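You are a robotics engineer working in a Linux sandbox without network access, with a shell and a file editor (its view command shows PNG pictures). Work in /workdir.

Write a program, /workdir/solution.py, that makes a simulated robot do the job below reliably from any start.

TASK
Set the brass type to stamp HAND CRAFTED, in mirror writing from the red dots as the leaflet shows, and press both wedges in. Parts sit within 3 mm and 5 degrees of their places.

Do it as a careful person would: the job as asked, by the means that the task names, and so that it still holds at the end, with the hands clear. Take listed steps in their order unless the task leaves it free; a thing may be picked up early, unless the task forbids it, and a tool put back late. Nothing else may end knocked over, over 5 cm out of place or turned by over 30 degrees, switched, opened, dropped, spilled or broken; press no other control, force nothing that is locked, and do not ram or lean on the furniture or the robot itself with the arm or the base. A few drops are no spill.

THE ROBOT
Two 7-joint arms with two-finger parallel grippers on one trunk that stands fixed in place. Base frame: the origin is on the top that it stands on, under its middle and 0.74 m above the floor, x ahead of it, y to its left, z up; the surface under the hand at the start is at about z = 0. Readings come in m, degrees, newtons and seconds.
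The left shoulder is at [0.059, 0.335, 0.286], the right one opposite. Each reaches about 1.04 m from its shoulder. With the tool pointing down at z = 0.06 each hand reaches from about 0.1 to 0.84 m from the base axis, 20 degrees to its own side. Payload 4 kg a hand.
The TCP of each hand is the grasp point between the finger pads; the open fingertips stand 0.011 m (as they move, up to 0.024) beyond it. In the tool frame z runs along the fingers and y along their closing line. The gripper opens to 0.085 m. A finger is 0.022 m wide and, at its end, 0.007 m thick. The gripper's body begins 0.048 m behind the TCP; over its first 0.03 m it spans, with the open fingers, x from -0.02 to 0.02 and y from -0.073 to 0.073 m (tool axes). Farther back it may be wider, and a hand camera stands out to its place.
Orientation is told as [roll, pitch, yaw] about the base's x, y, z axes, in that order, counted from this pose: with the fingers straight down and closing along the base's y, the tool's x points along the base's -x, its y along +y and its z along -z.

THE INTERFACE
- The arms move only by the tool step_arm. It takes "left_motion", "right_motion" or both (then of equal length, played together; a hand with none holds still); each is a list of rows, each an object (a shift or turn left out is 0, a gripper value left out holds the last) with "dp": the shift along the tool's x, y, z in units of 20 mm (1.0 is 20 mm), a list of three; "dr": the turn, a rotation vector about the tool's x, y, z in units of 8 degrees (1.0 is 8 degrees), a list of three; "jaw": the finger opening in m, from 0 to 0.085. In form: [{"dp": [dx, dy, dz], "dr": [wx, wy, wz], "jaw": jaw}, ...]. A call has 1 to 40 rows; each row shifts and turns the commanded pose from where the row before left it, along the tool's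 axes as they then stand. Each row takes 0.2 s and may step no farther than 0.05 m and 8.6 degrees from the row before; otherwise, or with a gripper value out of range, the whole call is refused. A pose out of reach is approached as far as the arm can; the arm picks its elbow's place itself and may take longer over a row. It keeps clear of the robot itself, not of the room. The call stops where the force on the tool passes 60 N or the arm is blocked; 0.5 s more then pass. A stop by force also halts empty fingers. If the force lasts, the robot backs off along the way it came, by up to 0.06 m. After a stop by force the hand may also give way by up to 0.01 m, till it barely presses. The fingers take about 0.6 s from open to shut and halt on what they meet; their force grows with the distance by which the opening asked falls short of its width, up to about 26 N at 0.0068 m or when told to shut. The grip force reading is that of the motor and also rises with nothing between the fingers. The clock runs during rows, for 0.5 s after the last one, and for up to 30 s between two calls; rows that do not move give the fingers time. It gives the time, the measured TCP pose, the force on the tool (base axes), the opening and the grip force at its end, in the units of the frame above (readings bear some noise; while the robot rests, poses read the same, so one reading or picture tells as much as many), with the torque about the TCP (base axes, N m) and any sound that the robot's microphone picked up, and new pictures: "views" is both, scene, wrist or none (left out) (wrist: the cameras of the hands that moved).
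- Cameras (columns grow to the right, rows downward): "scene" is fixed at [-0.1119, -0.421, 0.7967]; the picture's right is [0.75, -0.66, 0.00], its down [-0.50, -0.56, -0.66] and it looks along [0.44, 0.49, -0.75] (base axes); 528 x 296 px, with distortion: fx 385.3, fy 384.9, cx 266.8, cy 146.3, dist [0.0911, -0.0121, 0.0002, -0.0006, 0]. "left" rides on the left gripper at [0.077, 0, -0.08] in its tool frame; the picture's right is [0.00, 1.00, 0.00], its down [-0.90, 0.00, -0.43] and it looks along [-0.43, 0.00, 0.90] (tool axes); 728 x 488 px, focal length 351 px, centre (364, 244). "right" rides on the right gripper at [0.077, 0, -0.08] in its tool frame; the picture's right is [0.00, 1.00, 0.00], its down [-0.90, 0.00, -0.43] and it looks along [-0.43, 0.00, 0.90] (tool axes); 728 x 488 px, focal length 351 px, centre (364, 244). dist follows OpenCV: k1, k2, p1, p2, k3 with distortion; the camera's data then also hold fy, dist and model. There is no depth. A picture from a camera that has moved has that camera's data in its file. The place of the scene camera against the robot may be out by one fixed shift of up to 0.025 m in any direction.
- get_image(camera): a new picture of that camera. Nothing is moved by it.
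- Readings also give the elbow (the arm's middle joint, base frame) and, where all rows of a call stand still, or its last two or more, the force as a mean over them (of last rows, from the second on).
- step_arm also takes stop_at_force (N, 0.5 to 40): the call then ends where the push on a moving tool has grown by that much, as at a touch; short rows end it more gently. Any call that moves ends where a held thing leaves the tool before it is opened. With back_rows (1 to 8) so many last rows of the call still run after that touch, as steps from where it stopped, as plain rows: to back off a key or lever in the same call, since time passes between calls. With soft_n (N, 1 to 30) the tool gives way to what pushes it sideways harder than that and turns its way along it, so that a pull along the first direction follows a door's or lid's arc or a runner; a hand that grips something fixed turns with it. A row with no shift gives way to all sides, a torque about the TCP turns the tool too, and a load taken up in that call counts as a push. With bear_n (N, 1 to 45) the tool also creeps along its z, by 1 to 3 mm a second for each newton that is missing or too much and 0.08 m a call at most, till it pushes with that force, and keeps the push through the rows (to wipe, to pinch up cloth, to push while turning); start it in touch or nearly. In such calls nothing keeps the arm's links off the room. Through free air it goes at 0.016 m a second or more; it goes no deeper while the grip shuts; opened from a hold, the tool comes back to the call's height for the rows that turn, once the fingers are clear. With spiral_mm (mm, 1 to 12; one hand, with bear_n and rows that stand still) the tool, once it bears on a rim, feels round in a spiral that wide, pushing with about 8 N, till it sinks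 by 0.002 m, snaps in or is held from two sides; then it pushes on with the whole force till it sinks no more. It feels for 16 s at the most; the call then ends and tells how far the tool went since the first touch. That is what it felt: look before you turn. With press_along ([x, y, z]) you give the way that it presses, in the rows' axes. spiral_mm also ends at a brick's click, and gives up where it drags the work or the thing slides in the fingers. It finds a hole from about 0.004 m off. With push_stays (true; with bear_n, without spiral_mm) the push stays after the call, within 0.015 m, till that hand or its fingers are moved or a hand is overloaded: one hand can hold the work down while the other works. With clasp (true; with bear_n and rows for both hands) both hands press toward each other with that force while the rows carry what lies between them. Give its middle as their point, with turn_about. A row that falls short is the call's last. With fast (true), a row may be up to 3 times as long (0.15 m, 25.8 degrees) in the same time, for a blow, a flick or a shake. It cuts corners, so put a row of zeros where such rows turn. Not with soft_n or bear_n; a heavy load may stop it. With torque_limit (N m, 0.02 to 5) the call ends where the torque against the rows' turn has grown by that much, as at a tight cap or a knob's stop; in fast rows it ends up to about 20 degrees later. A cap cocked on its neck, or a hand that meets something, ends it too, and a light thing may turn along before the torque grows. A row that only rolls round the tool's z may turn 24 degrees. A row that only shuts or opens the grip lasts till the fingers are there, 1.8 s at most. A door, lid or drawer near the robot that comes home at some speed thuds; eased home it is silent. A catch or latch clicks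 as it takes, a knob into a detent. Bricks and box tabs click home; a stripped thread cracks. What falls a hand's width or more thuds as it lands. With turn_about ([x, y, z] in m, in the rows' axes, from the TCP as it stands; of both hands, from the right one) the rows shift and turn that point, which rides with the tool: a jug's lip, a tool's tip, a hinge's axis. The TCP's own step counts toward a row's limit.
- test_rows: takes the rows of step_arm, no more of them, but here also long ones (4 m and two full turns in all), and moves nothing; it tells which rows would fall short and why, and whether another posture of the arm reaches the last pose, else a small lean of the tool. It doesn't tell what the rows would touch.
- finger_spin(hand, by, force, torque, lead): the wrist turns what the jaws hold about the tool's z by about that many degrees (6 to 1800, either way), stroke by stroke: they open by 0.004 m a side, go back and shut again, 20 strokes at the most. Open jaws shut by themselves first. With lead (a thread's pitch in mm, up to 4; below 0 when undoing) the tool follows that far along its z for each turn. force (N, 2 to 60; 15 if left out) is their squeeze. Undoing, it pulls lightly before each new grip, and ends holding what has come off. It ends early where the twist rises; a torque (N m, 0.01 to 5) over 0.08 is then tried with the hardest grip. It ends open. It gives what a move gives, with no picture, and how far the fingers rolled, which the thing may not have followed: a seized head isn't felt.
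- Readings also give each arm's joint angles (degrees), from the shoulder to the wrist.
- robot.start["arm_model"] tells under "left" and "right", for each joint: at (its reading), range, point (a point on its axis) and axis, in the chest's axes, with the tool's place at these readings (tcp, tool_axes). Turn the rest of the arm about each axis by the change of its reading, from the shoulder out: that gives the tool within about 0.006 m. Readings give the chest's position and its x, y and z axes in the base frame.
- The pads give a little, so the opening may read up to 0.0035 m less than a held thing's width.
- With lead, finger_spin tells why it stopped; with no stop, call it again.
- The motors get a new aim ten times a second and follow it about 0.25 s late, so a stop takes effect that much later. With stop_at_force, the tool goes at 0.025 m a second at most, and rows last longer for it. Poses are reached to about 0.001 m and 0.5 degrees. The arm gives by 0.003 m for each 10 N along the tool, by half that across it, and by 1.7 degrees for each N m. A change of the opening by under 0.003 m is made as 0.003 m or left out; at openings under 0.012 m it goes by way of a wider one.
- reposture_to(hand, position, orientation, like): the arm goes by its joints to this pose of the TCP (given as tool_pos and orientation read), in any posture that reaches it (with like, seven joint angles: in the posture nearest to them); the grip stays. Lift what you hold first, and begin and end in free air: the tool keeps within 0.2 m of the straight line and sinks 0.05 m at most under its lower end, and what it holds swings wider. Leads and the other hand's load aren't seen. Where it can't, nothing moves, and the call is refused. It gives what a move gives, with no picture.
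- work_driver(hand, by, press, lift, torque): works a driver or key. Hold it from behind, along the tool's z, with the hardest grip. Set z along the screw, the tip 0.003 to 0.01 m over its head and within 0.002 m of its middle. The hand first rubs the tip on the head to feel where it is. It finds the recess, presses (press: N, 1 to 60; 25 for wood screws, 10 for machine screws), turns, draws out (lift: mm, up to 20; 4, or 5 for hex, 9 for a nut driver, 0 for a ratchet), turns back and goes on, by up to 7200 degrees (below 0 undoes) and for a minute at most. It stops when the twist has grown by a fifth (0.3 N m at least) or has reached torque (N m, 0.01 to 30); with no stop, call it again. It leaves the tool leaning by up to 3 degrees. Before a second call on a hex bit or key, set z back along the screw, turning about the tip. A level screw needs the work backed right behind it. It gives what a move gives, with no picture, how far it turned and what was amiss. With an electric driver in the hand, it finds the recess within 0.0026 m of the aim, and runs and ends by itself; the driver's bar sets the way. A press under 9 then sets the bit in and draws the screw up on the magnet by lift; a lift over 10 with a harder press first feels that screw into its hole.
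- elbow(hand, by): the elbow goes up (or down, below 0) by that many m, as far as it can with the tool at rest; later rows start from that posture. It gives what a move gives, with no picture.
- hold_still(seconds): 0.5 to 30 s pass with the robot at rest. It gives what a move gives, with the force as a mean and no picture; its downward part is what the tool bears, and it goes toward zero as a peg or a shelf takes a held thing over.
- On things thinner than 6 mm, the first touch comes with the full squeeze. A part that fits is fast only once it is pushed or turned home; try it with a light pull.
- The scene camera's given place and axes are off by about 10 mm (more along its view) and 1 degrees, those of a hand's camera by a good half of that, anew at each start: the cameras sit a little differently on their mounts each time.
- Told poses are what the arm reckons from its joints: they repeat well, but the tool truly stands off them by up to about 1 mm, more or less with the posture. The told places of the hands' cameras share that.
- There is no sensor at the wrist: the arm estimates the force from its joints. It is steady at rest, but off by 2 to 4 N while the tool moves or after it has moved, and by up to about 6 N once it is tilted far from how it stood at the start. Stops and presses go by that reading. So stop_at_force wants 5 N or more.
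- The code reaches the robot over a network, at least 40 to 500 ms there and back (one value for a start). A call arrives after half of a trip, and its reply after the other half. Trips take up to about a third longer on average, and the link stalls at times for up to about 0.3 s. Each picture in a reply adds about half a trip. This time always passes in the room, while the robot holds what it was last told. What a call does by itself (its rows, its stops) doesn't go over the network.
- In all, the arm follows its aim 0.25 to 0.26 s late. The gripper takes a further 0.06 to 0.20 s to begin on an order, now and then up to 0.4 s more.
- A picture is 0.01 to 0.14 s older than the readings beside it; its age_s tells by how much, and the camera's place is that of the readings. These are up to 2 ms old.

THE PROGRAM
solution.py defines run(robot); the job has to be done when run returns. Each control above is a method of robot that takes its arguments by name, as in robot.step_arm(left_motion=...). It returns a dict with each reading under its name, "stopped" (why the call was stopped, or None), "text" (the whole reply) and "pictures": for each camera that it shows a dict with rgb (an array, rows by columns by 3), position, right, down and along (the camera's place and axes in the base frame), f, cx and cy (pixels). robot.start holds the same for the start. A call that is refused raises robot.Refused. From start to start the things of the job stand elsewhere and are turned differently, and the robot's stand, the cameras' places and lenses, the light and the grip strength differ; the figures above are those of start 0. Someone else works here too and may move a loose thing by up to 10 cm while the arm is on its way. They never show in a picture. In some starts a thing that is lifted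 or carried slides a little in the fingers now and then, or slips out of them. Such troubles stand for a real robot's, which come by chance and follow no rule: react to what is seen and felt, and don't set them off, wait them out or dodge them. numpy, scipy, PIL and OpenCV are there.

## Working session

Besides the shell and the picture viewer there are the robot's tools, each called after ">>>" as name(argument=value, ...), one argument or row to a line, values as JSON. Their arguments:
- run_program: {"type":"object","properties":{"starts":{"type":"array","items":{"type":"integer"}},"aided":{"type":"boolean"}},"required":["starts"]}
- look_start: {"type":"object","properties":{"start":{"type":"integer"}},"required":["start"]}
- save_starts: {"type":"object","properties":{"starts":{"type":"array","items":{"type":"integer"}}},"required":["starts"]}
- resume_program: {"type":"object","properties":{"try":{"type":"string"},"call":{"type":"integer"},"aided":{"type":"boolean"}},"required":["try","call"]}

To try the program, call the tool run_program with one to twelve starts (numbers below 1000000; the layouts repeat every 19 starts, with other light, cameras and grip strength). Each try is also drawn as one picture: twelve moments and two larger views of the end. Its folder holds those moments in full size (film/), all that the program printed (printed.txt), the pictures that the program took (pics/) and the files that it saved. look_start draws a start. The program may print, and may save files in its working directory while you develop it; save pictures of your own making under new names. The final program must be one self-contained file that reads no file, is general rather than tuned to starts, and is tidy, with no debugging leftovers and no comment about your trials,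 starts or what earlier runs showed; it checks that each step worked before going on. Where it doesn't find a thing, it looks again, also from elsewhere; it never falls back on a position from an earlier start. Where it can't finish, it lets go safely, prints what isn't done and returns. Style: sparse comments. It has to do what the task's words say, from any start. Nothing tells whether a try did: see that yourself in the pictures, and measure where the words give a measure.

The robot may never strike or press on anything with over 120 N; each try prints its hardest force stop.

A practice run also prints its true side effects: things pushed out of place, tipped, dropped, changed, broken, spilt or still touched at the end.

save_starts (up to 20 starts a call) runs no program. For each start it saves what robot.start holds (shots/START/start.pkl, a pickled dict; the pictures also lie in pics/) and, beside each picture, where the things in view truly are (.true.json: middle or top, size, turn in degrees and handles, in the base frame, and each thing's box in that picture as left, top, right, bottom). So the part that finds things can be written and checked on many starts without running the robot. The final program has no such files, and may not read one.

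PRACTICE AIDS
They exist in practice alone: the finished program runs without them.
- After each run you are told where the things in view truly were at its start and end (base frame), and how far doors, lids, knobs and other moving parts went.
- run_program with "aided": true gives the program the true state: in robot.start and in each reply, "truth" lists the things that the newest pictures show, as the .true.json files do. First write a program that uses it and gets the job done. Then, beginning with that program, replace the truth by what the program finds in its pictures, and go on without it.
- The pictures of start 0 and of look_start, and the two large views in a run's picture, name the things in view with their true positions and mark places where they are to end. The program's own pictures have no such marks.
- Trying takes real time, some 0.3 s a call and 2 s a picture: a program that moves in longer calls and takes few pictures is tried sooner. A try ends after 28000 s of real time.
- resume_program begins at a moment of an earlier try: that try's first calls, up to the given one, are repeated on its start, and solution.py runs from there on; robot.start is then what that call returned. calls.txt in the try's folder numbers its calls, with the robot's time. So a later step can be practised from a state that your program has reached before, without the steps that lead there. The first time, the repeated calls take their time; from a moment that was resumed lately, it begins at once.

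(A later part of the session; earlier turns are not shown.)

>>> run_program(
  starts=[0,1,2,3,5,6,9,12,13,17],
  aided=true,
)

```text
start 0: the program ran to its end; ended at 99 s after 68 calls; force stops 0; side effects: none; picture: runs/007_start0/film.png
truly, at the start (base frame, m): diamond type block middle [0.368, 0.219, 0.023], turned 14.0 degrees; letter h type block middle [0.402, -0.299, 0.023], turned 125.0 degrees; letter a type block middle [0.249, 0.121, 0.023], turned -37.0 degrees; letter n type block middle [0.147, -0.12, 0.011], turned 15.0 degrees; letter d type block middle [0.331, 0.107, 0.023], turned -108.0 degrees; diamond type block middle [0.382, 0.294, 0.023], turned 57.0 degrees; letter c type block middle [0.244, 0.208, 0.023], turned -143.0 degrees; letter r type block middle [0.218, -0.097, 0.023], turned 29.0 degrees; letter a type block middle [0.397, -0.166, 0.023], turned 79.0 degrees; letter f type block middle [0.393, -0.243, 0.023], turned -130.0 degrees; letter t type block middle [0.248, -0.139, 0.023], turned 146.0 degrees; letter e type block middle [0.165, -0.03, 0.011], turned 175.0 degrees; letter d type block middle [0.249, 0.05, 0.023], turned -86.0 degrees; locking wedge middle [0.335, -0.227, 0.018], turned -170.0 degrees; locking wedge middle [0.155, -0.169, 0.006], turned -73.0 degrees; type leaflet middle [0.616, -0.04, 0.133], turned -92.0 degrees
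truly, at the end (base frame, m): diamond type block middle [0.368, 0.219, 0.023], turned 14.0 degrees; letter h type block middle [0.402, -0.299, 0.023], turned 125.0 degrees; letter a type block middle [0.249, 0.121, 0.023], turned -37.0 degrees; letter n type block middle [0.147, -0.12, 0.011], turned 15.0 degrees; letter d type block middle [0.331, 0.107, 0.023], turned -108.0 degrees; diamond type block middle [0.382, 0.294, 0.023], turned 57.0 degrees; letter c type block middle [0.244, 0.208, 0.023], turned -143.0 degrees; letter r type block middle [0.218, -0.097, 0.023], turned 29.0 degrees; letter a type block middle [0.397, -0.166, 0.023], turned 79.0 degrees; letter f type block middle [0.393, -0.243, 0.023], turned -130.0 degrees; letter t type block middle [0.248, -0.139, 0.023], turned 146.0 degrees; letter e type block middle [0.165, -0.03, 0.011], turned 175.0 degrees; letter d type block middle [0.249, 0.05, 0.023], turned -86.0 degrees; locking wedge middle [0.335, -0.132, 0.018], turned -180.0 degrees; locking wedge middle [0.155, -0.169, 0.006], turned -73.0 degrees; letter b type block middle [0.29, 0.232, 0.023], turned -90.0 degrees

start 1: the program crashed; ended at 64 s after 36 calls; force stops 0; side effects: none; picture: runs/007_start1/film.png
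truly, at the start (base frame, m): diamond type block middle [0.2, 0.195, 0.023], turned -144.0 degrees; letter a type block middle [0.167, 0.034, 0.011], turned 153.0 degrees; letter n type block middle [0.223, -0.225, 0.023], turned -166.0 degrees; letter d type block middle [0.165, -0.067, 0.008], turned 83.0 degrees; diamond type block middle [0.252, 0.284, 0.023], turned -128.0 degrees; letter c type block middle [0.24, 0.212, 0.023], turned 99.0 degrees; letter r type block middle [0.229, -0.037, 0.023], turned 176.0 degrees; letter a type block middle [0.297, 0.106, 0.023], turned 15.0 degrees; letter t type block middle [0.194, -0.178, 0.023], turned 2.0 degrees; letter e type block middle [0.173, 0.143, 0.011], turned -26.0 degrees; letter d type block middle [0.239, 0.031, 0.023], turned -17.0 degrees; locking wedge middle [0.328, -0.109, 0.018], turned 126.0 degrees; locking wedge middle [0.202, 0.108, 0.018], turned -85.0 degrees; type leaflet middle [0.621, 0.007, 0.133], turned -89.0 degrees; letter p type block middle [0.29, -0.156, 0.023], turned -90.0 degrees; type holder middle [0.33, 0.015, 0.022], turned -90.0 degrees
truly, at the end (base frame, m): diamond type block middle [0.2, 0.195, 0.023], turned -144.0 degrees; letter a type block middle [0.167, 0.034, 0.011], turned 153.0 degrees; letter n type block middle [0.223, -0.225, 0.023], turned -166.0 degrees; letter d type block middle [0.165, -0.067, 0.008], turned 83.0 degrees; diamond type block middle [0.252, 0.284, 0.023], turned -128.0 degrees; letter c type block middle [0.24, 0.212, 0.023], turned 99.0 degrees; letter r type block middle [0.229, -0.037, 0.023], turned 176.0 degrees; letter a type block middle [0.297, 0.106, 0.023], turned 15.0 degrees; letter f type block middle [0.174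, -0.256, 0.006], turned 96.0 degrees; letter e type block middle [0.173, 0.143, 0.011], turned -26.0 degrees; letter d type block middle [0.239, 0.031, 0.023], turned -17.0 degrees; locking wedge middle [0.202, 0.108, 0.018], turned -85.0 degrees; type holder middle [0.33, 0.015, 0.022], turned -90.0 degrees; type board middle [0.33, 0.015, 0.006], turned -90.0 degrees; letter b type block middle [0.29, 0.282, 0.023], turned -90.0 degrees
Traceback (most recent call last):
  File "solution.py", line 479, in run
    odd=t['tilt']!=0
        ~^^^^^^^^
KeyError: 'tilt'

start 2: the program crashed; ended at 16 s after 8 calls; force stops 0; side effects: none; picture: runs/007_start2/film.png
truly, at the start (base frame, m): diamond type block middle [0.447, 0.239, 0.023], turned -13.0 degrees; letter h type block middle [0.425, -0.185, 0.023], turned -148.0 degrees; letter a type block middle [0.413, 0.007, 0.023], turned -38.0 degrees; letter n type block middle [0.217, -0.077, 0.008], turned -86.0 degrees; letter d type block middle [0.304, 0.086, 0.023], turned 18.0 degrees; diamond type block middle [0.39, 0.267, 0.023], turned 27.0 degrees; letter c type block middle [0.373, 0.229, 0.023], turned 46.0 degrees; letter r type block middle [0.45, -0.218, 0.023], turned 90.0 degrees; letter a type block middle [0.383, 0.056, 0.023], turned -117.0 degrees; letter f type block middle [0.213, -0.263, 0.011], turned -63.0 degrees; letter t type block middle [0.445, -0.331, 0.023], turned 97.0 degrees; letter e type block middle [0.293, -0.084, 0.023], turned -120.0 degrees; letter d type block middle [0.302, -0.203, 0.023], turned 126.0 degrees; locking wedge middle [0.39, -0.236, 0.018], turned -38.0 degrees; locking wedge middle [0.295, -0.255, 0.018], turned -103.0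 degrees; letter b type block middle [0.34, 0.182, 0.023], turned -90.0 degrees
truly, at the end (base frame, m): diamond type block middle [0.447, 0.239, 0.023], turned -13.0 degrees; letter h type block middle [0.425, -0.185, 0.023], turned -148.0 degrees; letter a type block middle [0.413, 0.007, 0.023], turned -38.0 degrees; letter n type block middle [0.217, -0.077, 0.008], turned -86.0 degrees; letter d type block middle [0.304, 0.086, 0.023], turned 18.0 degrees; diamond type block middle [0.39, 0.267, 0.023], turned 27.0 degrees; letter c type block middle [0.373, 0.229, 0.023], turned 46.0 degrees; letter r type block middle [0.45, -0.218, 0.023], turned 90.0 degrees; letter a type block middle [0.383, 0.056, 0.023], turned -117.0 degrees; letter f type block middle [0.213, -0.263, 0.011], turned -63.0 degrees; letter t type block middle [0.445, -0.331, 0.023], turned 97.0 degrees; letter e type block middle [0.293, -0.084, 0.023], turned -120.0 degrees; letter d type block middle [0.302, -0.203, 0.023], turned 126.0 degrees; locking wedge middle [0.39, -0.236, 0.018], turned -38.0 degrees; locking wedge middle [0.295, -0.255, 0.018], turned -103.0 degrees; letter b type block middle [0.34, 0.182, 0.023], turned -90.0 degrees
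Traceback (most recent call last):
  File "solution.py", line 459, in run
    print('holder',H[:3,3],turn_of(H))
                   ~^^^^^^
TypeError: 'NoneType' object is not subscriptable

start 3: the program ran to its end; ended at 111 s after 66 calls; force stops 0; side effects: none; picture: runs/007_start3/film.png
truly, at the start (base frame, m): diamond type block middle [0.342, 0.36, 0.023], turned -56.0 degrees; letter h type block middle [0.273, -0.227, 0.023], turned -138.0 degrees; letter a type block middle [0.193, 0.07, 0.023], turned 47.0 degrees; letter n type block middle [0.293, -0.025, 0.023], turned 62.0 degrees; letter d type block middle [0.155, 0.031, 0.023], turned 73.0 degrees; diamond type block middle [0.252, 0.391, 0.023], turned -137.0 degrees; letter c type block middle [0.289, 0.374, 0.023], turned 73.0 degrees; letter r type block middle [0.129, -0.047, 0.011], turned 102.0 degrees; letter a type block middle [0.354, 0.181, 0.023], turned 104.0 degrees; letter f type block middle [0.359, 0.058, 0.023], turned -127.0 degrees; letter t type block middle [0.117, 0.083, 0.006], turned -167.0 degrees; letter e type block middle [0.346, -0.089, 0.023], turned 127.0 degrees; letter d type block middle [0.189, 0.202, 0.023], turned -109.0 degrees; locking wedge middle [0.192, 0.019, 0.018], turned -177.0 degrees; locking wedge middle [0.279, 0.239, 0.018], turned 53.0 degrees; type leaflet middle [0.559, 0.026, 0.133], turned -93.0 degrees
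truly, at the end (base frame, m): diamond type block middle [0.342, 0.36, 0.023], turned -56.0 degrees; letter h type block middle [0.273, -0.227, 0.023], turned -138.0 degrees; letter a type block middle [0.193, 0.07, 0.023], turned 47.0 degrees; letter n type block middle [0.293, -0.025, 0.023], turned 62.0 degrees; letter d type block middle [0.155, 0.031, 0.023], turned 73.0 degrees; diamond type block middle [0.252, 0.391, 0.023], turned -137.0 degrees; letter c type block middle [0.289, 0.374, 0.023], turned 73.0 degrees; letter r type block middle [0.129, -0.047, 0.011], turned 102.0 degrees; letter a type block middle [0.354, 0.181, 0.023], turned 104.0 degrees; letter f type block middle [0.359, 0.058, 0.023], turned -127.0 degrees; letter t type block middle [0.117, 0.083, 0.006], turned -167.0 degrees; letter e type block middle [0.346, -0.089, 0.023], turned 127.0 degrees; letter d type block middle [0.189, 0.202, 0.023], turned -109.0 degrees; locking wedge middle [0.192, 0.019, 0.018], turned -177.0 degrees; locking wedge middle [0.279, 0.239, 0.018], turned 53.0 degrees; letter b type block middle [0.24, 0.332, 0.023], turned -90.0 degrees

start 5: the program ran to its end; ended at 141 s after 92 calls; force stops 0; side effects: none; picture: runs/007_start5/film.png
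truly, at the start (base frame, m): diamond type block middle [0.241, 0.228, 0.023], turned 102.0 degrees; letter h type block middle [0.294, -0.272, 0.023], turned 82.0 degrees; letter a type block middle [0.273, 0.191, 0.023], turned 14.0 degrees; letter n type block middle [0.353, -0.195, 0.023], turned 69.0 degrees; letter d type block middle [0.283, -0.115, 0.023], turned 30.0 degrees; diamond type block middle [0.445, 0.315, 0.023], turned -29.0 degrees; letter c type block middle [0.38, 0.272, 0.023], turned 8.0 degrees; letter r type block middle [0.266, -0.217, 0.023], turned -116.0 degrees; letter a type block middle [0.429, -0.09, 0.023], turned 13.0 degrees; letter f type block middle [0.374, 0.104, 0.023], turned -19.0 degrees; letter t type block middle [0.204, 0.001, 0.011], turned 28.0 degrees; letter e type block middle [0.226, -0.094, 0.011], turned 5.0 degrees; letter d type block middle [0.221, 0.045, 0.007], turned 104.0 degrees; locking wedge middle [0.205, 0.157, 0.006], turned -139.0 degrees; locking wedge middle [0.399, -0.088, 0.018], turned 2.0 degrees; letter o type block middle [0.34, -0.108, 0.023], turned -90.0 degrees
truly, at the end (base frame, m): diamond type block middle [0.241, 0.228, 0.023], turned 102.0 degrees; letter h type block middle [0.294, -0.272, 0.023], turned 82.0 degrees; letter a type block middle [0.273, 0.191, 0.023], turned 14.0 degrees; letter n type block middle [0.353, -0.195, 0.023], turned 69.0 degrees; letter d type block middle [0.283, -0.115, 0.023], turned 30.0 degrees; diamond type block middle [0.445, 0.315, 0.023], turned -29.0 degrees; letter c type block middle [0.38, 0.272, 0.023], turned 8.0 degrees; letter r type block middle [0.266, -0.217, 0.023], turned -116.0 degrees; letter a type block middle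 [0.429, -0.09, 0.023], turned 13.0 degrees; letter f type block middle [0.374, 0.104, 0.023], turned -19.0 degrees; letter t type block middle [0.204, 0.001, 0.011], turned 28.0 degrees; letter e type block middle [0.226, -0.094, 0.011], turned 5.0 degrees; letter d type block middle [0.221, 0.045, 0.007], turned 104.0 degrees; locking wedge middle [0.205, 0.157, 0.006], turned -139.0 degrees; locking wedge middle [0.399, -0.088, 0.018], turned 2.0 degrees; letter b type block middle [0.34, 0.282, 0.023], turned -90.0 degrees

start 6: the program ran to its end; ended at 169 s after 102 calls; force stops 0; side effects: none; picture: runs/007_start6/film.png
truly, at the start (base frame, m): diamond type block middle [0.428, 0.283, 0.023], turned -80.0 degrees; letter h type block middle [0.403, -0.218, 0.023], turned -42.0 degrees; letter a type block middle [0.462, 0.17, 0.023], turned 164.0 degrees; letter n type block middle [0.453, -0.089, 0.023], turned -178.0 degrees; letter d type block middle [0.466, 0.106, 0.023], turned 79.0 degrees; diamond type block middle [0.421, 0.422, 0.023], turned 54.0 degrees; letter c type block middle [0.339, 0.257, 0.023], turned 91.0 degrees; letter r type block middle [0.216, 0.043, 0.008], turned -104.0 degrees; letter a type block middle [0.261, 0.237, 0.023], turned -63.0 degrees; letter f type block middle [0.212, -0.127, 0.006], turned -13.0 degrees; letter t type block middle [0.518, -0.215, 0.023], turned -133.0 degrees; letter e type block middle [0.21, 0.107, 0.011], turned -133.0 degrees; letter d type block middle [0.213, 0.163, 0.011], turned 125.0 degrees; locking wedge middle [0.43, -0.025, 0.018], turned -21.0 degrees; locking wedge middle [0.193, 0.027, 0.006], turned 37.0 degrees; letter o type block middle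 [0.34, -0.058, 0.023], turned -90.0 degrees
truly, at the end (base frame, m): diamond type block middle [0.428, 0.283, 0.023], turned -80.0 degrees; letter h type block middle [0.403, -0.218, 0.023], turned -42.0 degrees; letter a type block middle [0.462, 0.17, 0.023], turned 164.0 degrees; letter n type block middle [0.453, -0.089, 0.023], turned -178.0 degrees; letter d type block middle [0.426, 0.159, 0.023], turned 62.0 degrees; letter c type block middle [0.339, 0.257, 0.023], turned 91.0 degrees; letter r type block middle [0.216, 0.043, 0.008], turned -104.0 degrees; letter a type block middle [0.261, 0.237, 0.023], turned -63.0 degrees; letter f type block middle [0.212, -0.127, 0.006], turned -13.0 degrees; letter t type block middle [0.518, -0.215, 0.023], turned -133.0 degrees; letter e type block middle [0.21, 0.107, 0.011], turned -133.0 degrees; letter d type block middle [0.213, 0.163, 0.011], turned 125.0 degrees; locking wedge middle [0.43, -0.025, 0.018], turned -21.0 degrees; locking wedge middle [0.193, 0.027, 0.006], turned 37.0 degrees; letter b type block middle [0.34, 0.332, 0.023], turned -90.0 degrees; letter p type block middle [0.34, -0.106, 0.023], turned -90.0 degrees

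start 9: the program ran to its end; ended at 117 s after 72 calls; force stops 0; side effects: none; picture: runs/007_start9/film.png
truly, at the start (base frame, m): diamond type block middle [0.235, 0.158, 0.023], turned 30.0 degrees; letter h type block middle [0.264, -0.315, 0.023], turned -118.0 degrees; letter a type block middle [0.177, -0.09, 0.023], turned 145.0 degrees; letter n type block middle [0.111, -0.148, 0.011], turned 13.0 degrees; letter d type block middle [0.34, 0.108, 0.023], turned 5.0 degrees; diamond type block middle [0.289, 0.272, 0.023], turned -17.0 degrees; letter c type block middle [0.329, 0.281, 0.023], turned -64.0 degrees; letter r type block middle [0.15, -0.197, 0.023], turned 12.0 degrees; letter a type block middle [0.27, 0.138, 0.023], turned -24.0 degrees; letter f type block middle [0.124, -0.066, 0.011], turned -46.0 degrees; letter t type block middle [0.388, -0.297, 0.023], turned -101.0 degrees; letter e type block middle [0.197, 0.092, 0.023], turned 179.0 degrees; letter d type block middle [0.168, 0.053, 0.023], turned 138.0 degrees; locking wedge middle [0.194, -0.246, 0.018], turned -2.0 degrees; locking wedge middle [0.162, -0.333, 0.018], turned -63.0 degrees; type leaflet middle [0.562, -0.03, 0.133], turned -95.0 degrees
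truly, at the end (base frame, m): diamond type block middle [0.235, 0.158, 0.023], turned 30.0 degrees; letter h type block middle [0.264, -0.315, 0.023], turned -118.0 degrees; letter a type block middle [0.177, -0.09, 0.023], turned 145.0 degrees; letter n type block middle [0.111, -0.148, 0.011], turned 13.0 degrees; letter d type block middle [0.34, 0.108, 0.023], turned 5.0 degrees; diamond type block middle [0.289, 0.272, 0.023], turned -17.0 degrees; letter c type block middle [0.329, 0.281, 0.023], turned -64.0 degrees; letter r type block middle [0.15, -0.197, 0.023], turned 12.0 degrees; letter a type block middle [0.27, 0.138, 0.023], turned -24.0 degrees; letter f type block middle [0.124, -0.066, 0.011], turned -46.0 degrees; letter t type block middle [0.388, -0.297, 0.023], turned -101.0 degrees; letter e type block middle [0.197, 0.092, 0.023], turned 179.0 degrees; letter d type block middle [0.168, 0.053, 0.023], turned 138.0 degrees; locking wedge middle [0.194, -0.246, 0.018], turned -2.0 degrees; locking wedge middle [0.162, -0.333, 0.018], turned -63.0 degrees; letter b type block middle [0.24, 0.232, 0.023], turned -90.0 degrees

start 12: the program ran to its end; ended at 139 s after 88 calls; force stops 0; side effects: none; picture: runs/007_start12/film.png
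truly, at the start (base frame, m): diamond type block middle [0.242, 0.218, 0.023], turned 120.0 degrees; letter h type block middle [0.178, -0.131, 0.006], turned -2.0 degrees; letter a type block middle [0.237, 0.125, 0.023], turned -42.0 degrees; letter n type block middle [0.421, -0.28, 0.023], turned 100.0 degrees; letter d type block middle [0.166, -0.099, 0.011], turned -46.0 degrees; diamond type block middle [0.337, 0.279, 0.023], turned 170.0 degrees; letter c type block middle [0.397, 0.311, 0.023], turned -130.0 degrees; letter r type block middle [0.212, -0.076, 0.023], turned 99.0 degrees; letter a type block middle [0.416, 0.122, 0.023], turned -155.0 degrees; letter f type block middle [0.234, -0.246, 0.023], turned -147.0 degrees; letter t type block middle [0.37, -0.323, 0.023], turned -155.0 degrees; letter e type block middle [0.166, 0.03, 0.011], turned 126.0 degrees; letter d type block middle [0.203, -0.188, 0.023], turned 30.0 degrees; locking wedge middle [0.176, -0.037, 0.006], turned -174.0 degrees; locking wedge middle [0.228, -0.323, 0.018], turned -96.0 degrees; type leaflet middle [0.587, -0.051, 0.133], turned -90.0 degrees
truly, at the end (base frame, m): diamond type block middle [0.242, 0.218, 0.023], turned 120.0 degrees; letter h type block middle [0.178, -0.131, 0.006], turned -2.0 degrees; letter a type block middle [0.237, 0.125, 0.023], turned -42.0 degrees; letter n type block middle [0.421, -0.28, 0.023], turned 100.0 degrees; letter d type block middle [0.166, -0.099, 0.011], turned -46.0 degrees; diamond type block middle [0.337, 0.279, 0.023], turned 170.0 degrees; letter c type block middle [0.397, 0.311, 0.023], turned -130.0 degrees; letter r type block middle [0.212, -0.076, 0.023], turned 99.0 degrees; letter a type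 block middle [0.416, 0.122, 0.023], turned -155.0 degrees; letter f type block middle [0.234, -0.246, 0.023], turned -147.0 degrees; letter t type block middle [0.37, -0.323, 0.023], turned -155.0 degrees; letter e type block middle [0.166, 0.03, 0.011], turned 126.0 degrees; letter d type block middle [0.203, -0.188, 0.023], turned 30.0 degrees; locking wedge middle [0.176, -0.037, 0.006], turned -174.0 degrees; locking wedge middle [0.228, -0.323, 0.018], turned -96.0 degrees; letter b type block middle [0.29, 0.232, 0.023], turned -90.0 degrees

start 13: the program crashed; ended at 17 s after 8 calls; force stops 0; side effects: pressed on board rack with the arm or base; picture: runs/007_start13/film.png
truly, at the start (base frame, m): diamond type block middle [0.285, 0.321, 0.023], turned 10.0 degrees; letter h type block middle [0.289, -0.166, 0.023], turned 37.0 degrees; letter a type block middle [0.235, 0.126, 0.023], turned 120.0 degrees; letter n type block middle [0.368, -0.103, 0.023], turned 67.0 degrees; letter d type block middle [0.101, -0.05, 0.011], turned 159.0 degrees; diamond type block middle [0.292, 0.276, 0.023], turned 167.0 degrees; letter c type block middle [0.089, 0.025, 0.011], turned -13.0 degrees; letter r type block middle [0.362, -0.042, 0.023], turned 124.0 degrees; letter a type block middle [0.211, -0.181, 0.023], turned -91.0 degrees; letter f type block middle [0.386, -0.303, 0.023], turned 6.0 degrees; letter t type block middle [0.16, -0.296, 0.023], turned -20.0 degrees; letter e type block middle [0.288, 0.182, 0.023], turned -13.0 degrees; letter d type block middle [0.213, 0.023, 0.023], turned 28.0 degrees; locking wedge middle [0.183, -0.075, 0.018], turned 163.0 degrees; locking wedge middle [0.278, -0.25, 0.018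], turned 115.0 degrees; type leaflet middle [0.537, -0.105, 0.133], turned -91.0 degrees
truly, at the end (base frame, m): diamond type block middle [0.285, 0.321, 0.023], turned 10.0 degrees; letter h type block middle [0.289, -0.166, 0.023], turned 37.0 degrees; letter a type block middle [0.235, 0.126, 0.023], turned 120.0 degrees; letter n type block middle [0.368, -0.103, 0.023], turned 67.0 degrees; letter d type block middle [0.101, -0.05, 0.011], turned 159.0 degrees; diamond type block middle [0.292, 0.276, 0.023], turned 167.0 degrees; letter c type block middle [0.089, 0.025, 0.011], turned -13.0 degrees; letter r type block middle [0.362, -0.042, 0.023], turned 124.0 degrees; letter a type block middle [0.211, -0.181, 0.023], turned -91.0 degrees; letter f type block middle [0.386, -0.303, 0.023], turned 6.0 degrees; letter t type block middle [0.16, -0.296, 0.023], turned -20.0 degrees; letter e type block middle [0.288, 0.182, 0.023], turned -13.0 degrees; letter d type block middle [0.213, 0.023, 0.023], turned 28.0 degrees; locking wedge middle [0.183, -0.075, 0.018], turned 163.0 degrees; locking wedge middle [0.278, -0.25, 0.018], turned 115.0 degrees; type holder middle [0.28, 0.015, 0.022], turned -90.0 degrees
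Traceback (most recent call last):
  File "solution.py", line 459, in run
    print('holder',H[:3,3],turn_of(H))
                   ~^^^^^^
TypeError: 'NoneType' object is not subscriptable

start 17: the program ran to its end; ended at 164 s after 102 calls; force stops 0; side effects: none; picture: runs/007_start17/film.png
truly, at the start (base frame, m): diamond type block middle [0.295, 0.456, 0.023], turned -40.0 degrees; letter h type block middle [0.212, 0.068, 0.023], turned -64.0 degrees; letter a type block middle [0.418, 0.098, 0.023], turned 175.0 degrees; letter n type block middle [0.171, 0.051, 0.011], turned 26.0 degrees; letter d type block middle [0.215, 0.023, 0.023], turned -173.0 degrees; diamond type block middle [0.302, 0.316, 0.023], turned -170.0 degrees; letter c type block middle [0.234, 0.415, 0.023], turned 26.0 degrees; letter r type block middle [0.413, -0.015, 0.023], turned -165.0 degrees; letter a type block middle [0.401, 0.176, 0.023], turned 167.0 degrees; letter f type block middle [0.174, 0.155, 0.011], turned 30.0 degrees; letter t type block middle [0.359, -0.195, 0.023], turned 101.0 degrees; letter e type block middle [0.178, -0.109, 0.011], turned -46.0 degrees; letter d type block middle [0.215, -0.053, 0.023], turned -10.0 degrees; locking wedge middle [0.371, -0.127, 0.018], turned 173.0 degrees; locking wedge middle [0.304, -0.183, 0.018], turned -35.0 degrees; letter o type block middle [0.29, -0.008, 0.023], turned -90.0 degrees
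truly, at the end (base frame, m): diamond type block middle [0.295, 0.456, 0.023], turned -40.0 degrees; letter h type block middle [0.212, 0.068, 0.023], turned -64.0 degrees; letter a type block middle [0.418, 0.098, 0.023], turned 175.0 degrees; letter n type block middle [0.171, 0.051, 0.011], turned 26.0 degrees; letter d type block middle [0.215, 0.023, 0.023], turned -173.0 degrees; diamond type block middle [0.302, 0.316, 0.023], turned -170.0 degrees; letter c type block middle [0.234, 0.415, 0.023], turned 26.0 degrees; letter r type block middle [0.413, -0.015, 0.023], turned -165.0 degrees; letter a type block middle [0.401, 0.176, 0.023], turned 167.0 degrees; letter f type block middle [0.174, 0.155, 0.011], turned 30.0 degrees; letter t type block middle [0.359, -0.195, 0.023], turned 101.0 degrees; letter e type block middle [0.178, -0.109, 0.011], turned -46.0 degrees; letter d type block middle [0.215, -0.053, 0.023], turned -10.0 degrees; locking wedge middle [0.371, -0.127, 0.018], turned 173.0 degrees; locking wedge middle [0.304, -0.183, 0.018], turned -35.0 degrees; letter b type block middle [0.29, 0.382, 0.023], turned -90.0 degrees
```

```bash
cd /workdir; ls; ls dev dev/src runs; cat dev/src/10_geom.py dev/src/20_parts.py
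```

```text
dev
pics
runs
shots
solution.py
start0
dev:
ba0.py
ba0_cam.pkl
ba0_tool.pkl
ba1.py
build.py
he.py
lib0.py
lib1.py
m.png
mont.py
mount0.pkl
nullfit.py
off.py
rec.py
src
t1.py
true_cams.pkl
x_collect.py

dev/src:
10_geom.py
20_parts.py
30_hand.py
40_view.py

runs:
002_start0
003_start0
004_start0
005_start0
006_start8
007_start0
007_start1
007_start12
007_start13
007_start17
007_start2
007_start3
007_start5
007_start6
007_start9
"""Sets HAND CRAFTED in the type holder and locks both rows with their wedges.

Lengths are in mm and angles in degrees; poses are 4 x 4 matrices in the base frame.
"""
import itertools

import cv2
import numpy as np
from scipy.spatial.transform import Rotation

X, Y, Z = np.eye(3)


class Trouble(Exception):
    """A step did not work out."""


# ---------------------------------------------------------------- geometry

def turn(vector):
    return cv2.Rodrigues(np.radians(np.asarray(vector, float)))[0]


def turn_of(matrix):
    return np.degrees(Rotation.from_matrix(matrix[:3, :3]).as_rotvec())


def frame(place=(0, 0, 0), axes=np.eye(3)):
    pose = np.eye(4)
    pose[:3, :3], pose[:3, 3] = axes, place
    return pose


def inverse(pose):
    return frame(-pose[:3, :3].T @ pose[:3, 3], pose[:3, :3].T)


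def carry(pose, points):
    return np.asarray(points, float) @ pose[:3, :3].T + pose[:3, 3]


def shifted(pose, by):
    return frame(pose[:3, 3] + by, pose[:3, :3])


def nudged(pose, step):
    """The pose shifted by step[:3] and turned about its own origin by step[3:], in the outer axes."""
    return frame(pose[:3, 3] + step[:3], turn(step[3:]) @ pose[:3, :3])


def apart(a, b):
    return np.linalg.norm(a[:3, 3] - b[:3, 3]), np.linalg.norm(turn_of(inverse(a) @ b))


def wrap(angle):
    return (angle + 180) % 360 - 180


def heading(vector):
    return np.degrees(np.arctan2(vector[1], vector[0]))


DOWN = np.diag([-1.0, 1.0, -1.0])


def tool_pose(place, yaw, pitch=0.0, roll=0.0):
    """Positive pitch raises the camera's side of the hand."""
    return frame(place, turn(Z * yaw) @ turn(Y * pitch) @ turn(X * roll) @ DOWN)


def tool_angles(pose):
    return Rotation.from_matrix(pose[:3, :3] @ DOWN).as_euler('xyz', degrees=True)[::-1]


def corners(low, high):
    return np.array(list(itertools.product(*zip(low, high))), float)


def outline(x0, x1, y0, y1, z):
    ring = np.array([(x0, y0, z), (x1, y0, z), (x1, y1, z), (x0, y1, z)], float)
    return np.stack([ring, np.roll(ring, -1, 0)], 1)


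def skin(low, high, spacing):
    """Points spread over the surface of a box."""
    lines = [np.linspace(a, b, int(np.ceil(abs(b - a) / spacing)) + 1) for a, b in zip(low, high)]
    grid = np.stack(np.meshgrid(*lines, indexing='ij'), -1)
    outer = np.ones(grid.shape[:3], bool)
    outer[1:-1, 1:-1, 1:-1] = False
    return grid[outer]


def box_distance(points, pose, half):
    over = np.abs(carry(inverse(pose), points)) - half
    return np.linalg.norm(np.maximum(over, 0), axis=-1) + np.minimum(over.max(-1), 0)


def adjust(misses, spread, noise=0.4, rounds=4, start=None):
    """Robust least squares about zero; spread is how far each unknown is expected to be off."""
    spread = np.asarray(spread, float)
    x, free = np.zeros(len(spread)) if start is None else start.copy(), np.flatnonzero(spread)
    for _ in range(rounds):
        miss = misses(x)
        slopes = np.stack([(misses(x + 1e-3 * np.eye(len(x))[i]) - miss) / 1e-3 for i in free], 1)
        scale = max(noise, 1.5 * np.median(np.abs(miss)))
        weighted = slopes.T / (scale ** 2 + miss ** 2)
        prior = spread[free] ** -2.0
        x[free] -= np.linalg.solve(weighted @ slopes + np.diag(prior), weighted @ miss + prior * x[free])
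    return x

# ---------------------------------------------------------------- the parts

class Prism:
    """A convex profile in the x-z plane, drawn out along y."""

    def __init__(self, profile, depth):
        ring, n = np.array(profile, float), len(profile)
        self.points = np.array([(x, y, z) for y in (-depth / 2, depth / 2) for x, z in ring])
        run = np.roll(ring, -1, 0) - ring
        self.normals = np.array([(dz, 0, -dx) / np.hypot(dx, dz) for dx, dz in run] + [-Y, Y])
        self.anchors = self.points[list(range(n)) + [0, n]]
        links = [(i, n + i, (i - 1) % n, i) for i in range(n)]
        links += [(k * n + i, k * n + (i + 1) % n, i, n + k) for k in (0, 1) for i in range(n)]
        self.edges, self.sides = self.points[np.array(links)[:, :2]], np.array(links)[:, 2:]
        self.half = np.abs(self.points).max(0)

    def seen_edges(self, eye):
        facing = ((eye - self.anchors) * self.normals).sum(1) > 0
        return self.edges[facing[self.sides].any(1)]


def slab(width, depth, bottom, top):
    return Prism([(-width / 2, bottom), (width / 2, bottom), (width / 2, top), (-width / 2, top)], depth)


MAT_TOP = 12.0
HOLDER_TOP = MAT_TOP + 20.0
SLOT_LENGTH, SLOT_WIDTH, SLOT_DEPTH = 105.5, 16.7, 9.0
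ROW_Y = (22.15, -22.15)
DOTS = np.array([(59.0, y, 0) for y in ROW_Y])
HOLDER = slab(129.0, 89.8, MAT_TOP - HOLDER_TOP, 0)
RIMS = np.concatenate([outline(-SLOT_LENGTH / 2, SLOT_LENGTH / 2, y - SLOT_WIDTH / 2, y + SLOT_WIDTH / 2, 0)
                       for y in ROW_Y])
```

```bash
cd /workdir; cat dev/src/30_hand.py dev/src/40_view.py
```

```text
# ---------------------------------------------------------------- the hand and the arm

PAD_HALF = 11.0
CAMERA_MOUNT = frame((77, 0, -80), turn(Y * -25.5) @ turn(Z * 90))


def finger_reach(opening):
    return np.sqrt(57.5 ** 2 - (opening / 2 - 5.5) ** 2) - 33.2


def finger_boxes(opening):
    tip, inner = finger_reach(opening), opening / 2
    steps = ((PAD_HALF, 7.5, 0, 38), (9, 13, 15, 38), (19, 16, 37, 75), (12, 35, 43, 75))
    return [((-wide, side * inner, tip - back), (wide, side * (inner + thick), tip - front))
            for wide, thick, front, back in steps for side in (-1, 1)]


class Arm:
    def __init__(self, robot, side):
        self.robot, self.side = robot, side
        start = robot.start
        model = start['arm_model'][side]
        chest = frame(np.array(start['chest position']) * 1000, np.array(start['chest axes']).T)
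        self.zero, self.limits = np.array(model['at']), np.array(model['range'])
        self.pivots = carry(chest, np.array(model['point']) * 1000)
        self.axes = np.array(model['axis']) @ chest[:3, :3].T
        self.rest = chest @ frame(np.array(model['tcp']) * 1000, np.array(model['tool_axes']).T)
        self.base = self.pivots[0, :2]
        self.sign = 1 if self.base[1] > 0 else -1
        self.mount = CAMERA_MOUNT
        self.read(start)
        self.aim = self.pose

    def read(self, reply):
        roll, pitch, yaw = reply[self.side + '_orientation']
        self.pose = tool_pose(np.array(reply[self.side + '_tool_pos']) * 1000, yaw, pitch, roll)
        self.joints = np.array(reply[self.side + '_joint angles'])
        self.opening = reply[self.side + '_opening'] * 1000
        self.force = np.array(reply[self.side + '_wrist_force'])
        self.stopped = reply['stopped']

    def forward(self, joints):
        chain, pivots, axes = np.eye(4), [], []
        for pivot, axis, angle in zip(self.pivots, self.axes, joints - self.zero):
            pivots.append(carry(chain, pivot))
            axes.append(chain[:3, :3] @ axis)
            spin = turn(axis * angle)
            chain = chain @ frame(pivot - spin @ pivot, spin)
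        return chain @ self.rest, np.array(pivots), np.array(axes)

    def solve(self, goal, joints, rounds):
        """Joint angles for the goal near the given ones, drifting toward the middle of their ranges."""
        for k in range(rounds + 1):
            pose, pivots, axes = self.forward(joints)
            miss = np.r_[(goal[:3, 3] - pose[:3, 3]) / 300,
                         cv2.Rodrigues(goal[:3, :3] @ pose[:3, :3].T)[0].ravel()]
            if k == rounds:
                return joints, pivots, 300 * np.linalg.norm(miss)
            slopes = np.r_[np.cross(axes, pose[:3, 3] - pivots).T / 300, axes.T]
            back = slopes.T @ np.linalg.inv(slopes @ slopes.T + 1e-3 * np.eye(6))
            pull = (self.limits.mean(1) - joints) * (0.15 if k < rounds - 2 else 0)
            step = np.degrees(back @ miss) + pull - back @ slopes @ pull
            joints = np.clip(joints + step * min(1, 25 / (np.abs(step).max() + 1e-9)), *self.limits.T)

    def polar(self, pose):
        offset = pose[:2, 3] - self.base
        return np.r_[np.linalg.norm(offset), heading(offset), pose[2, 3], tool_angles(pose)]

    def arc(self, start, goal, long_way=False):
        """Poses from start to goal, swinging round the arm's own base."""
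        a, b = self.polar(start), self.polar(goal)
        swing = wrap(b[3] - a[3])
        b[3] = a[3] + swing - (360 * np.sign(swing) if long_way else 0)
        d = b - a
        length = np.linalg.norm([d[0], np.radians(d[1]) * max(a[0], b[0]), d[2]])
        count = int(max(length / 40, np.linalg.norm(d[3:]) / 8)) + 1
        return [tool_pose(np.r_[self.base + r * np.cos(np.radians([az, az - 90])), z], *angles)
                for r, az, z, *angles in np.linspace(a, b, count + 1)[1:]]

    def rows(self, path, start):
        rows = []
        for a, b in zip([start] + path, path):
            step = inverse(a) @ b
            rows.append({'dp': (step[:3, 3] / 20).tolist(), 'dr': (turn_of(step) / 8).tolist()})
        return rows

    def play(self, path, jaw=None, settle=1, **options):
        rows = self.rows(path, self.aim) + [{} for _ in range(settle)]
        if jaw is not None:
            rows[0]['jaw'] = float(jaw) / 1000
        for first in range(0, len(rows), 40):
            reply = self.robot.step_arm(**{self.side + '_motion': rows[first:first + 40]}, **options)
            self.read(reply)
            if self.stopped:
                self.aim = self.pose
                return reply
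        if path:
            self.aim = path[-1]
        return reply

    def slide(self, goal, stride=40.0, **options):
        return self.play(line(self.aim, goal, stride), **options)

    def look(self):
        reply = self.play([], views='wrist')
        return View(reply['pictures'][self.side], self)


def line(start, goal, stride=40.0):
    step = np.r_[goal[:3, 3] - start[:3, 3], turn_of(goal @ inverse(start))]
    count = int(max(np.linalg.norm(step[:3]) / stride, np.linalg.norm(step[3:]) / 8)) + 1
    return [nudged(start, step * (k + 1) / count) for k in range(count)]

# ---------------------------------------------------------------- pictures

class View:
    """A picture of a hand camera with the pose that it was taken from."""

    def __init__(self, picture, arm):
        self.arm, self.tool, self.opening = arm, arm.pose, arm.opening
        self.focal, self.centre = picture['f'], np.array([picture['cx'], picture['cy']]) - 0.5
        self.rgb = cv2.GaussianBlur(np.asarray(picture['rgb'], np.float32), (0, 0), 0.6)
        self.root = np.sqrt(self.rgb + 4)
        self.size = np.array(self.rgb.shape[1::-1])
        self.mount(arm.mount)

    def mount(self, mount):
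        self.camera = self.tool @ mount
        self.eye, self.to_camera = self.camera[:3, 3], inverse(self.camera)
        self.fingers = self.cover([carry(self.tool, corners(*box)) for box in finger_boxes(self.opening)], 2)

    def project(self, points):
        seen = carry(self.to_camera, points)
        return seen[..., :2] / np.maximum(seen[..., 2:], 5) * self.focal + self.centre

    def on_level(self, pixels, z):
        flat = (np.asarray(pixels, float) - self.centre) / self.focal
        rays = np.concatenate([flat, np.ones_like(flat[..., :1])], -1) @ self.camera[:3, :3].T
        return self.eye + rays * (z - self.eye[2]) / np.minimum(rays[..., 2:], -0.05)

    def scale(self, point):
        return self.focal / max(carry(self.to_camera, point)[2], 5)

    def sample(self, image, pixels):
        grid = np.asarray(pixels, np.float32).reshape(-1, pixels.shape[-2], 2)
        values = cv2.remap(image, grid, None, cv2.INTER_LINEAR, borderMode=cv2.BORDER_REPLICATE)
        return values.reshape(pixels.shape[:-1] + image.shape[2:])

    def cover(self, bodies, margin):
        """Mask of the pixels that these convex bodies take up."""
        mask = np.zeros(self.rgb.shape[:2], np.uint8)
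        for points in bodies:
            fill_hull(mask, self.project(points), 1)
        return cv2.dilate(mask, np.ones((2 * margin + 1,) * 2, np.uint8)) > 0

    def shows(self, pixels, hidden):
        spots = np.round(pixels).astype(int)
        inside = ((spots >= 1) & (spots < self.size - 1)).all(-1)
        spots = np.clip(spots, 0, self.size - 1)
        return inside & ~hidden[spots[..., 1], spots[..., 0]]

    def trace(self, pose, edges, reach, hidden, rising=False):
        """Looks for the picture's edges beside the model's: model points, their pixels, normals, tries."""
        ends = self.project(carry(pose, edges))
        runs = ends[:, 1] - ends[:, 0]
        lengths = np.linalg.norm(runs, axis=1)
        counts = np.where(lengths > 7, np.clip(np.round(lengths / 11), 1, 14), 0).astype(int)
        owner = np.repeat(np.arange(len(edges)), counts)
        parts = np.concatenate([(np.arange(n) + 0.5) / max(n, 1) for n in counts])[:, None]
        points = edges[owner, 0] * (1 - parts) + edges[owner, 1] * parts
        along = runs[owner] / lengths[owner, None]
        normals = along[:, ::-1] * (-1, 1)
        middles = self.project(carry(pose, points))
        offsets = np.arange(-reach - 2, reach + 2.1, 0.5)
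        grid = (middles[:, None, None] + offsets[:, None, None] * normals[:, None, None]
                + np.arange(-3, 4)[:, None] * along[:, None, None])
        keep = self.shows(grid[:, np.abs(offsets) <= 1.5], hidden).all((1, 2))
        if not keep.any():
            return points[keep], middles[keep], normals[keep], 0
        points, middles, normals, grid = points[keep], middles[keep], normals[keep], grid[keep]
        profile = self.sample(self.root, grid).mean(2)
        change = profile[:, 2:] - profile[:, :-2]
        slope = np.maximum(change.sum(2), 0) / np.sqrt(3) if rising else np.linalg.norm(change, axis=2)
        offsets = offsets[1:-1]
        peak = (slope[:, 1:-1] >= slope[:, 2:]) & (slope[:, 1:-1] >= slope[:, :-2])
        best = 1 + (slope[:, 1:-1] * peak * np.exp(-0.5 * (offsets[1:-1] / reach) ** 2)).argmax(1)
        before, top, after = (slope[np.arange(len(best)), best + k] for k in (-1, 0, 1))
        found = (top > 0.2) & (top >= before) & (top >= after)
        offset = offsets[best] + 0.25 * (after - before) / np.maximum(2 * top - before - after, 1e-6)
        return points[found], (middles + offset[:, None] * normals)[found], normals[found], len(found)


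def fill_hull(mask, pixels, value):
    hull = cv2.convexHull(np.round(np.clip(pixels, -3000, 3000) * 8).astype(np.int32))
    cv2.fillConvexPoly(mask, hull, value, shift=3)


def fit_edges(tracer, pose, spread, reaches, axes=np.eye(4)):
    """Moves a pose until the model's edges lie on the pictures'. Returns it and the share that do."""
    start, back = inverse(axes) @ pose, axes
    step = np.zeros(6)
    for reach in reaches:
        marks = tracer(back @ nudged(start, step), reach)
        tries = sum(mark[-1] for mark in marks)
        if sum(len(mark[1]) for mark in marks) < 5:
            return pose, 0.0

        def misses(x):
            trial = back @ nudged(start, x)
            return np.concatenate([((view.project(carry(trial, points)) - pixels) * normals).sum(1)
                                   for view, points, pixels, normals, _ in marks])

        step = adjust(misses, spread, start=step)
    return back @ nudged(start, step), np.sum(np.abs(misses(step)) < 0.8) / tries


def holder_tracer(view, hidden):
    def tracer(pose, reach):
        marks = [(view, *view.trace(pose, RIMS, reach, hidden, rising=True))]
        if reach <= 3:
            marks.append((view, *view.trace(pose, HOLDER.seen_edges(carry(inverse(pose), view.eye)), reach, hidden)))
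        return marks
    return tracer


def red_dots(view):
    red, green, blue = view.rgb.transpose(2, 0, 1)
    mask = (red > 1.9 * green + 5) & (red > 1.9 * blue + 5)
    count, _, stats, middles = cv2.connectedComponentsWithStats(mask.astype(np.uint8))
    dots = []
    for area, middle in zip(stats[1:, cv2.CC_STAT_AREA], middles[1:]):
        place = view.on_level(middle, HOLDER_TOP)
        if 5 < area / view.scale(place) ** 2 < 40:
            dots.append(place)
    return dots


def find_holder(view):
    """The holder's pose from its two dots and its slots, or None."""
    best, best_share = None, 0.6
    for a, b in itertools.permutations(red_dots(view), 2):
        if abs(np.linalg.norm(a - b) / (ROW_Y[0] - ROW_Y[1]) - 1) < 0.15:
            axes = turn(Z * (heading(a - b) - 90))
            pose = frame((a + b) / 2 - axes @ DOTS.mean(0), axes)
            pose, share = fit_edges(holder_tracer(view, view.fingers), pose, (5, 5, 6, 1, 1, 3), (7, 5, 3, 2))
            if share > best_share and view.shows(view.project(carry(pose, RIMS.mean(1))), view.fingers).mean() > 0.6:
                best, best_share = pose, share
    return best


def calibrate(sightings, holder):
    """The camera's true mount and the holder's pose, from the holder as seen from several sides."""
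    marks = HOLDER.points[HOLDER.points[:, 2] == 0] * 0.7
    holder = frame(np.r_[holder[:2, 3], HOLDER_TOP], turn(Z * heading(holder[:, 0])))

    def misses(x):
        mount, true = nudged(CAMERA_MOUNT, x[:6]), carry(nudged(holder, x[6:]), marks)
        return np.ravel([carry(tool @ mount @ seen, marks) - true for tool, seen in sightings])

    x = adjust(misses, (8, 8, 12, 1, 1, 1, 20, 20, 0, 0, 0, 5), rounds=8)
    return nudged(CAMERA_MOUNT, x[:6]), nudged(holder, x[6:]), np.abs(misses(x)).mean()
```

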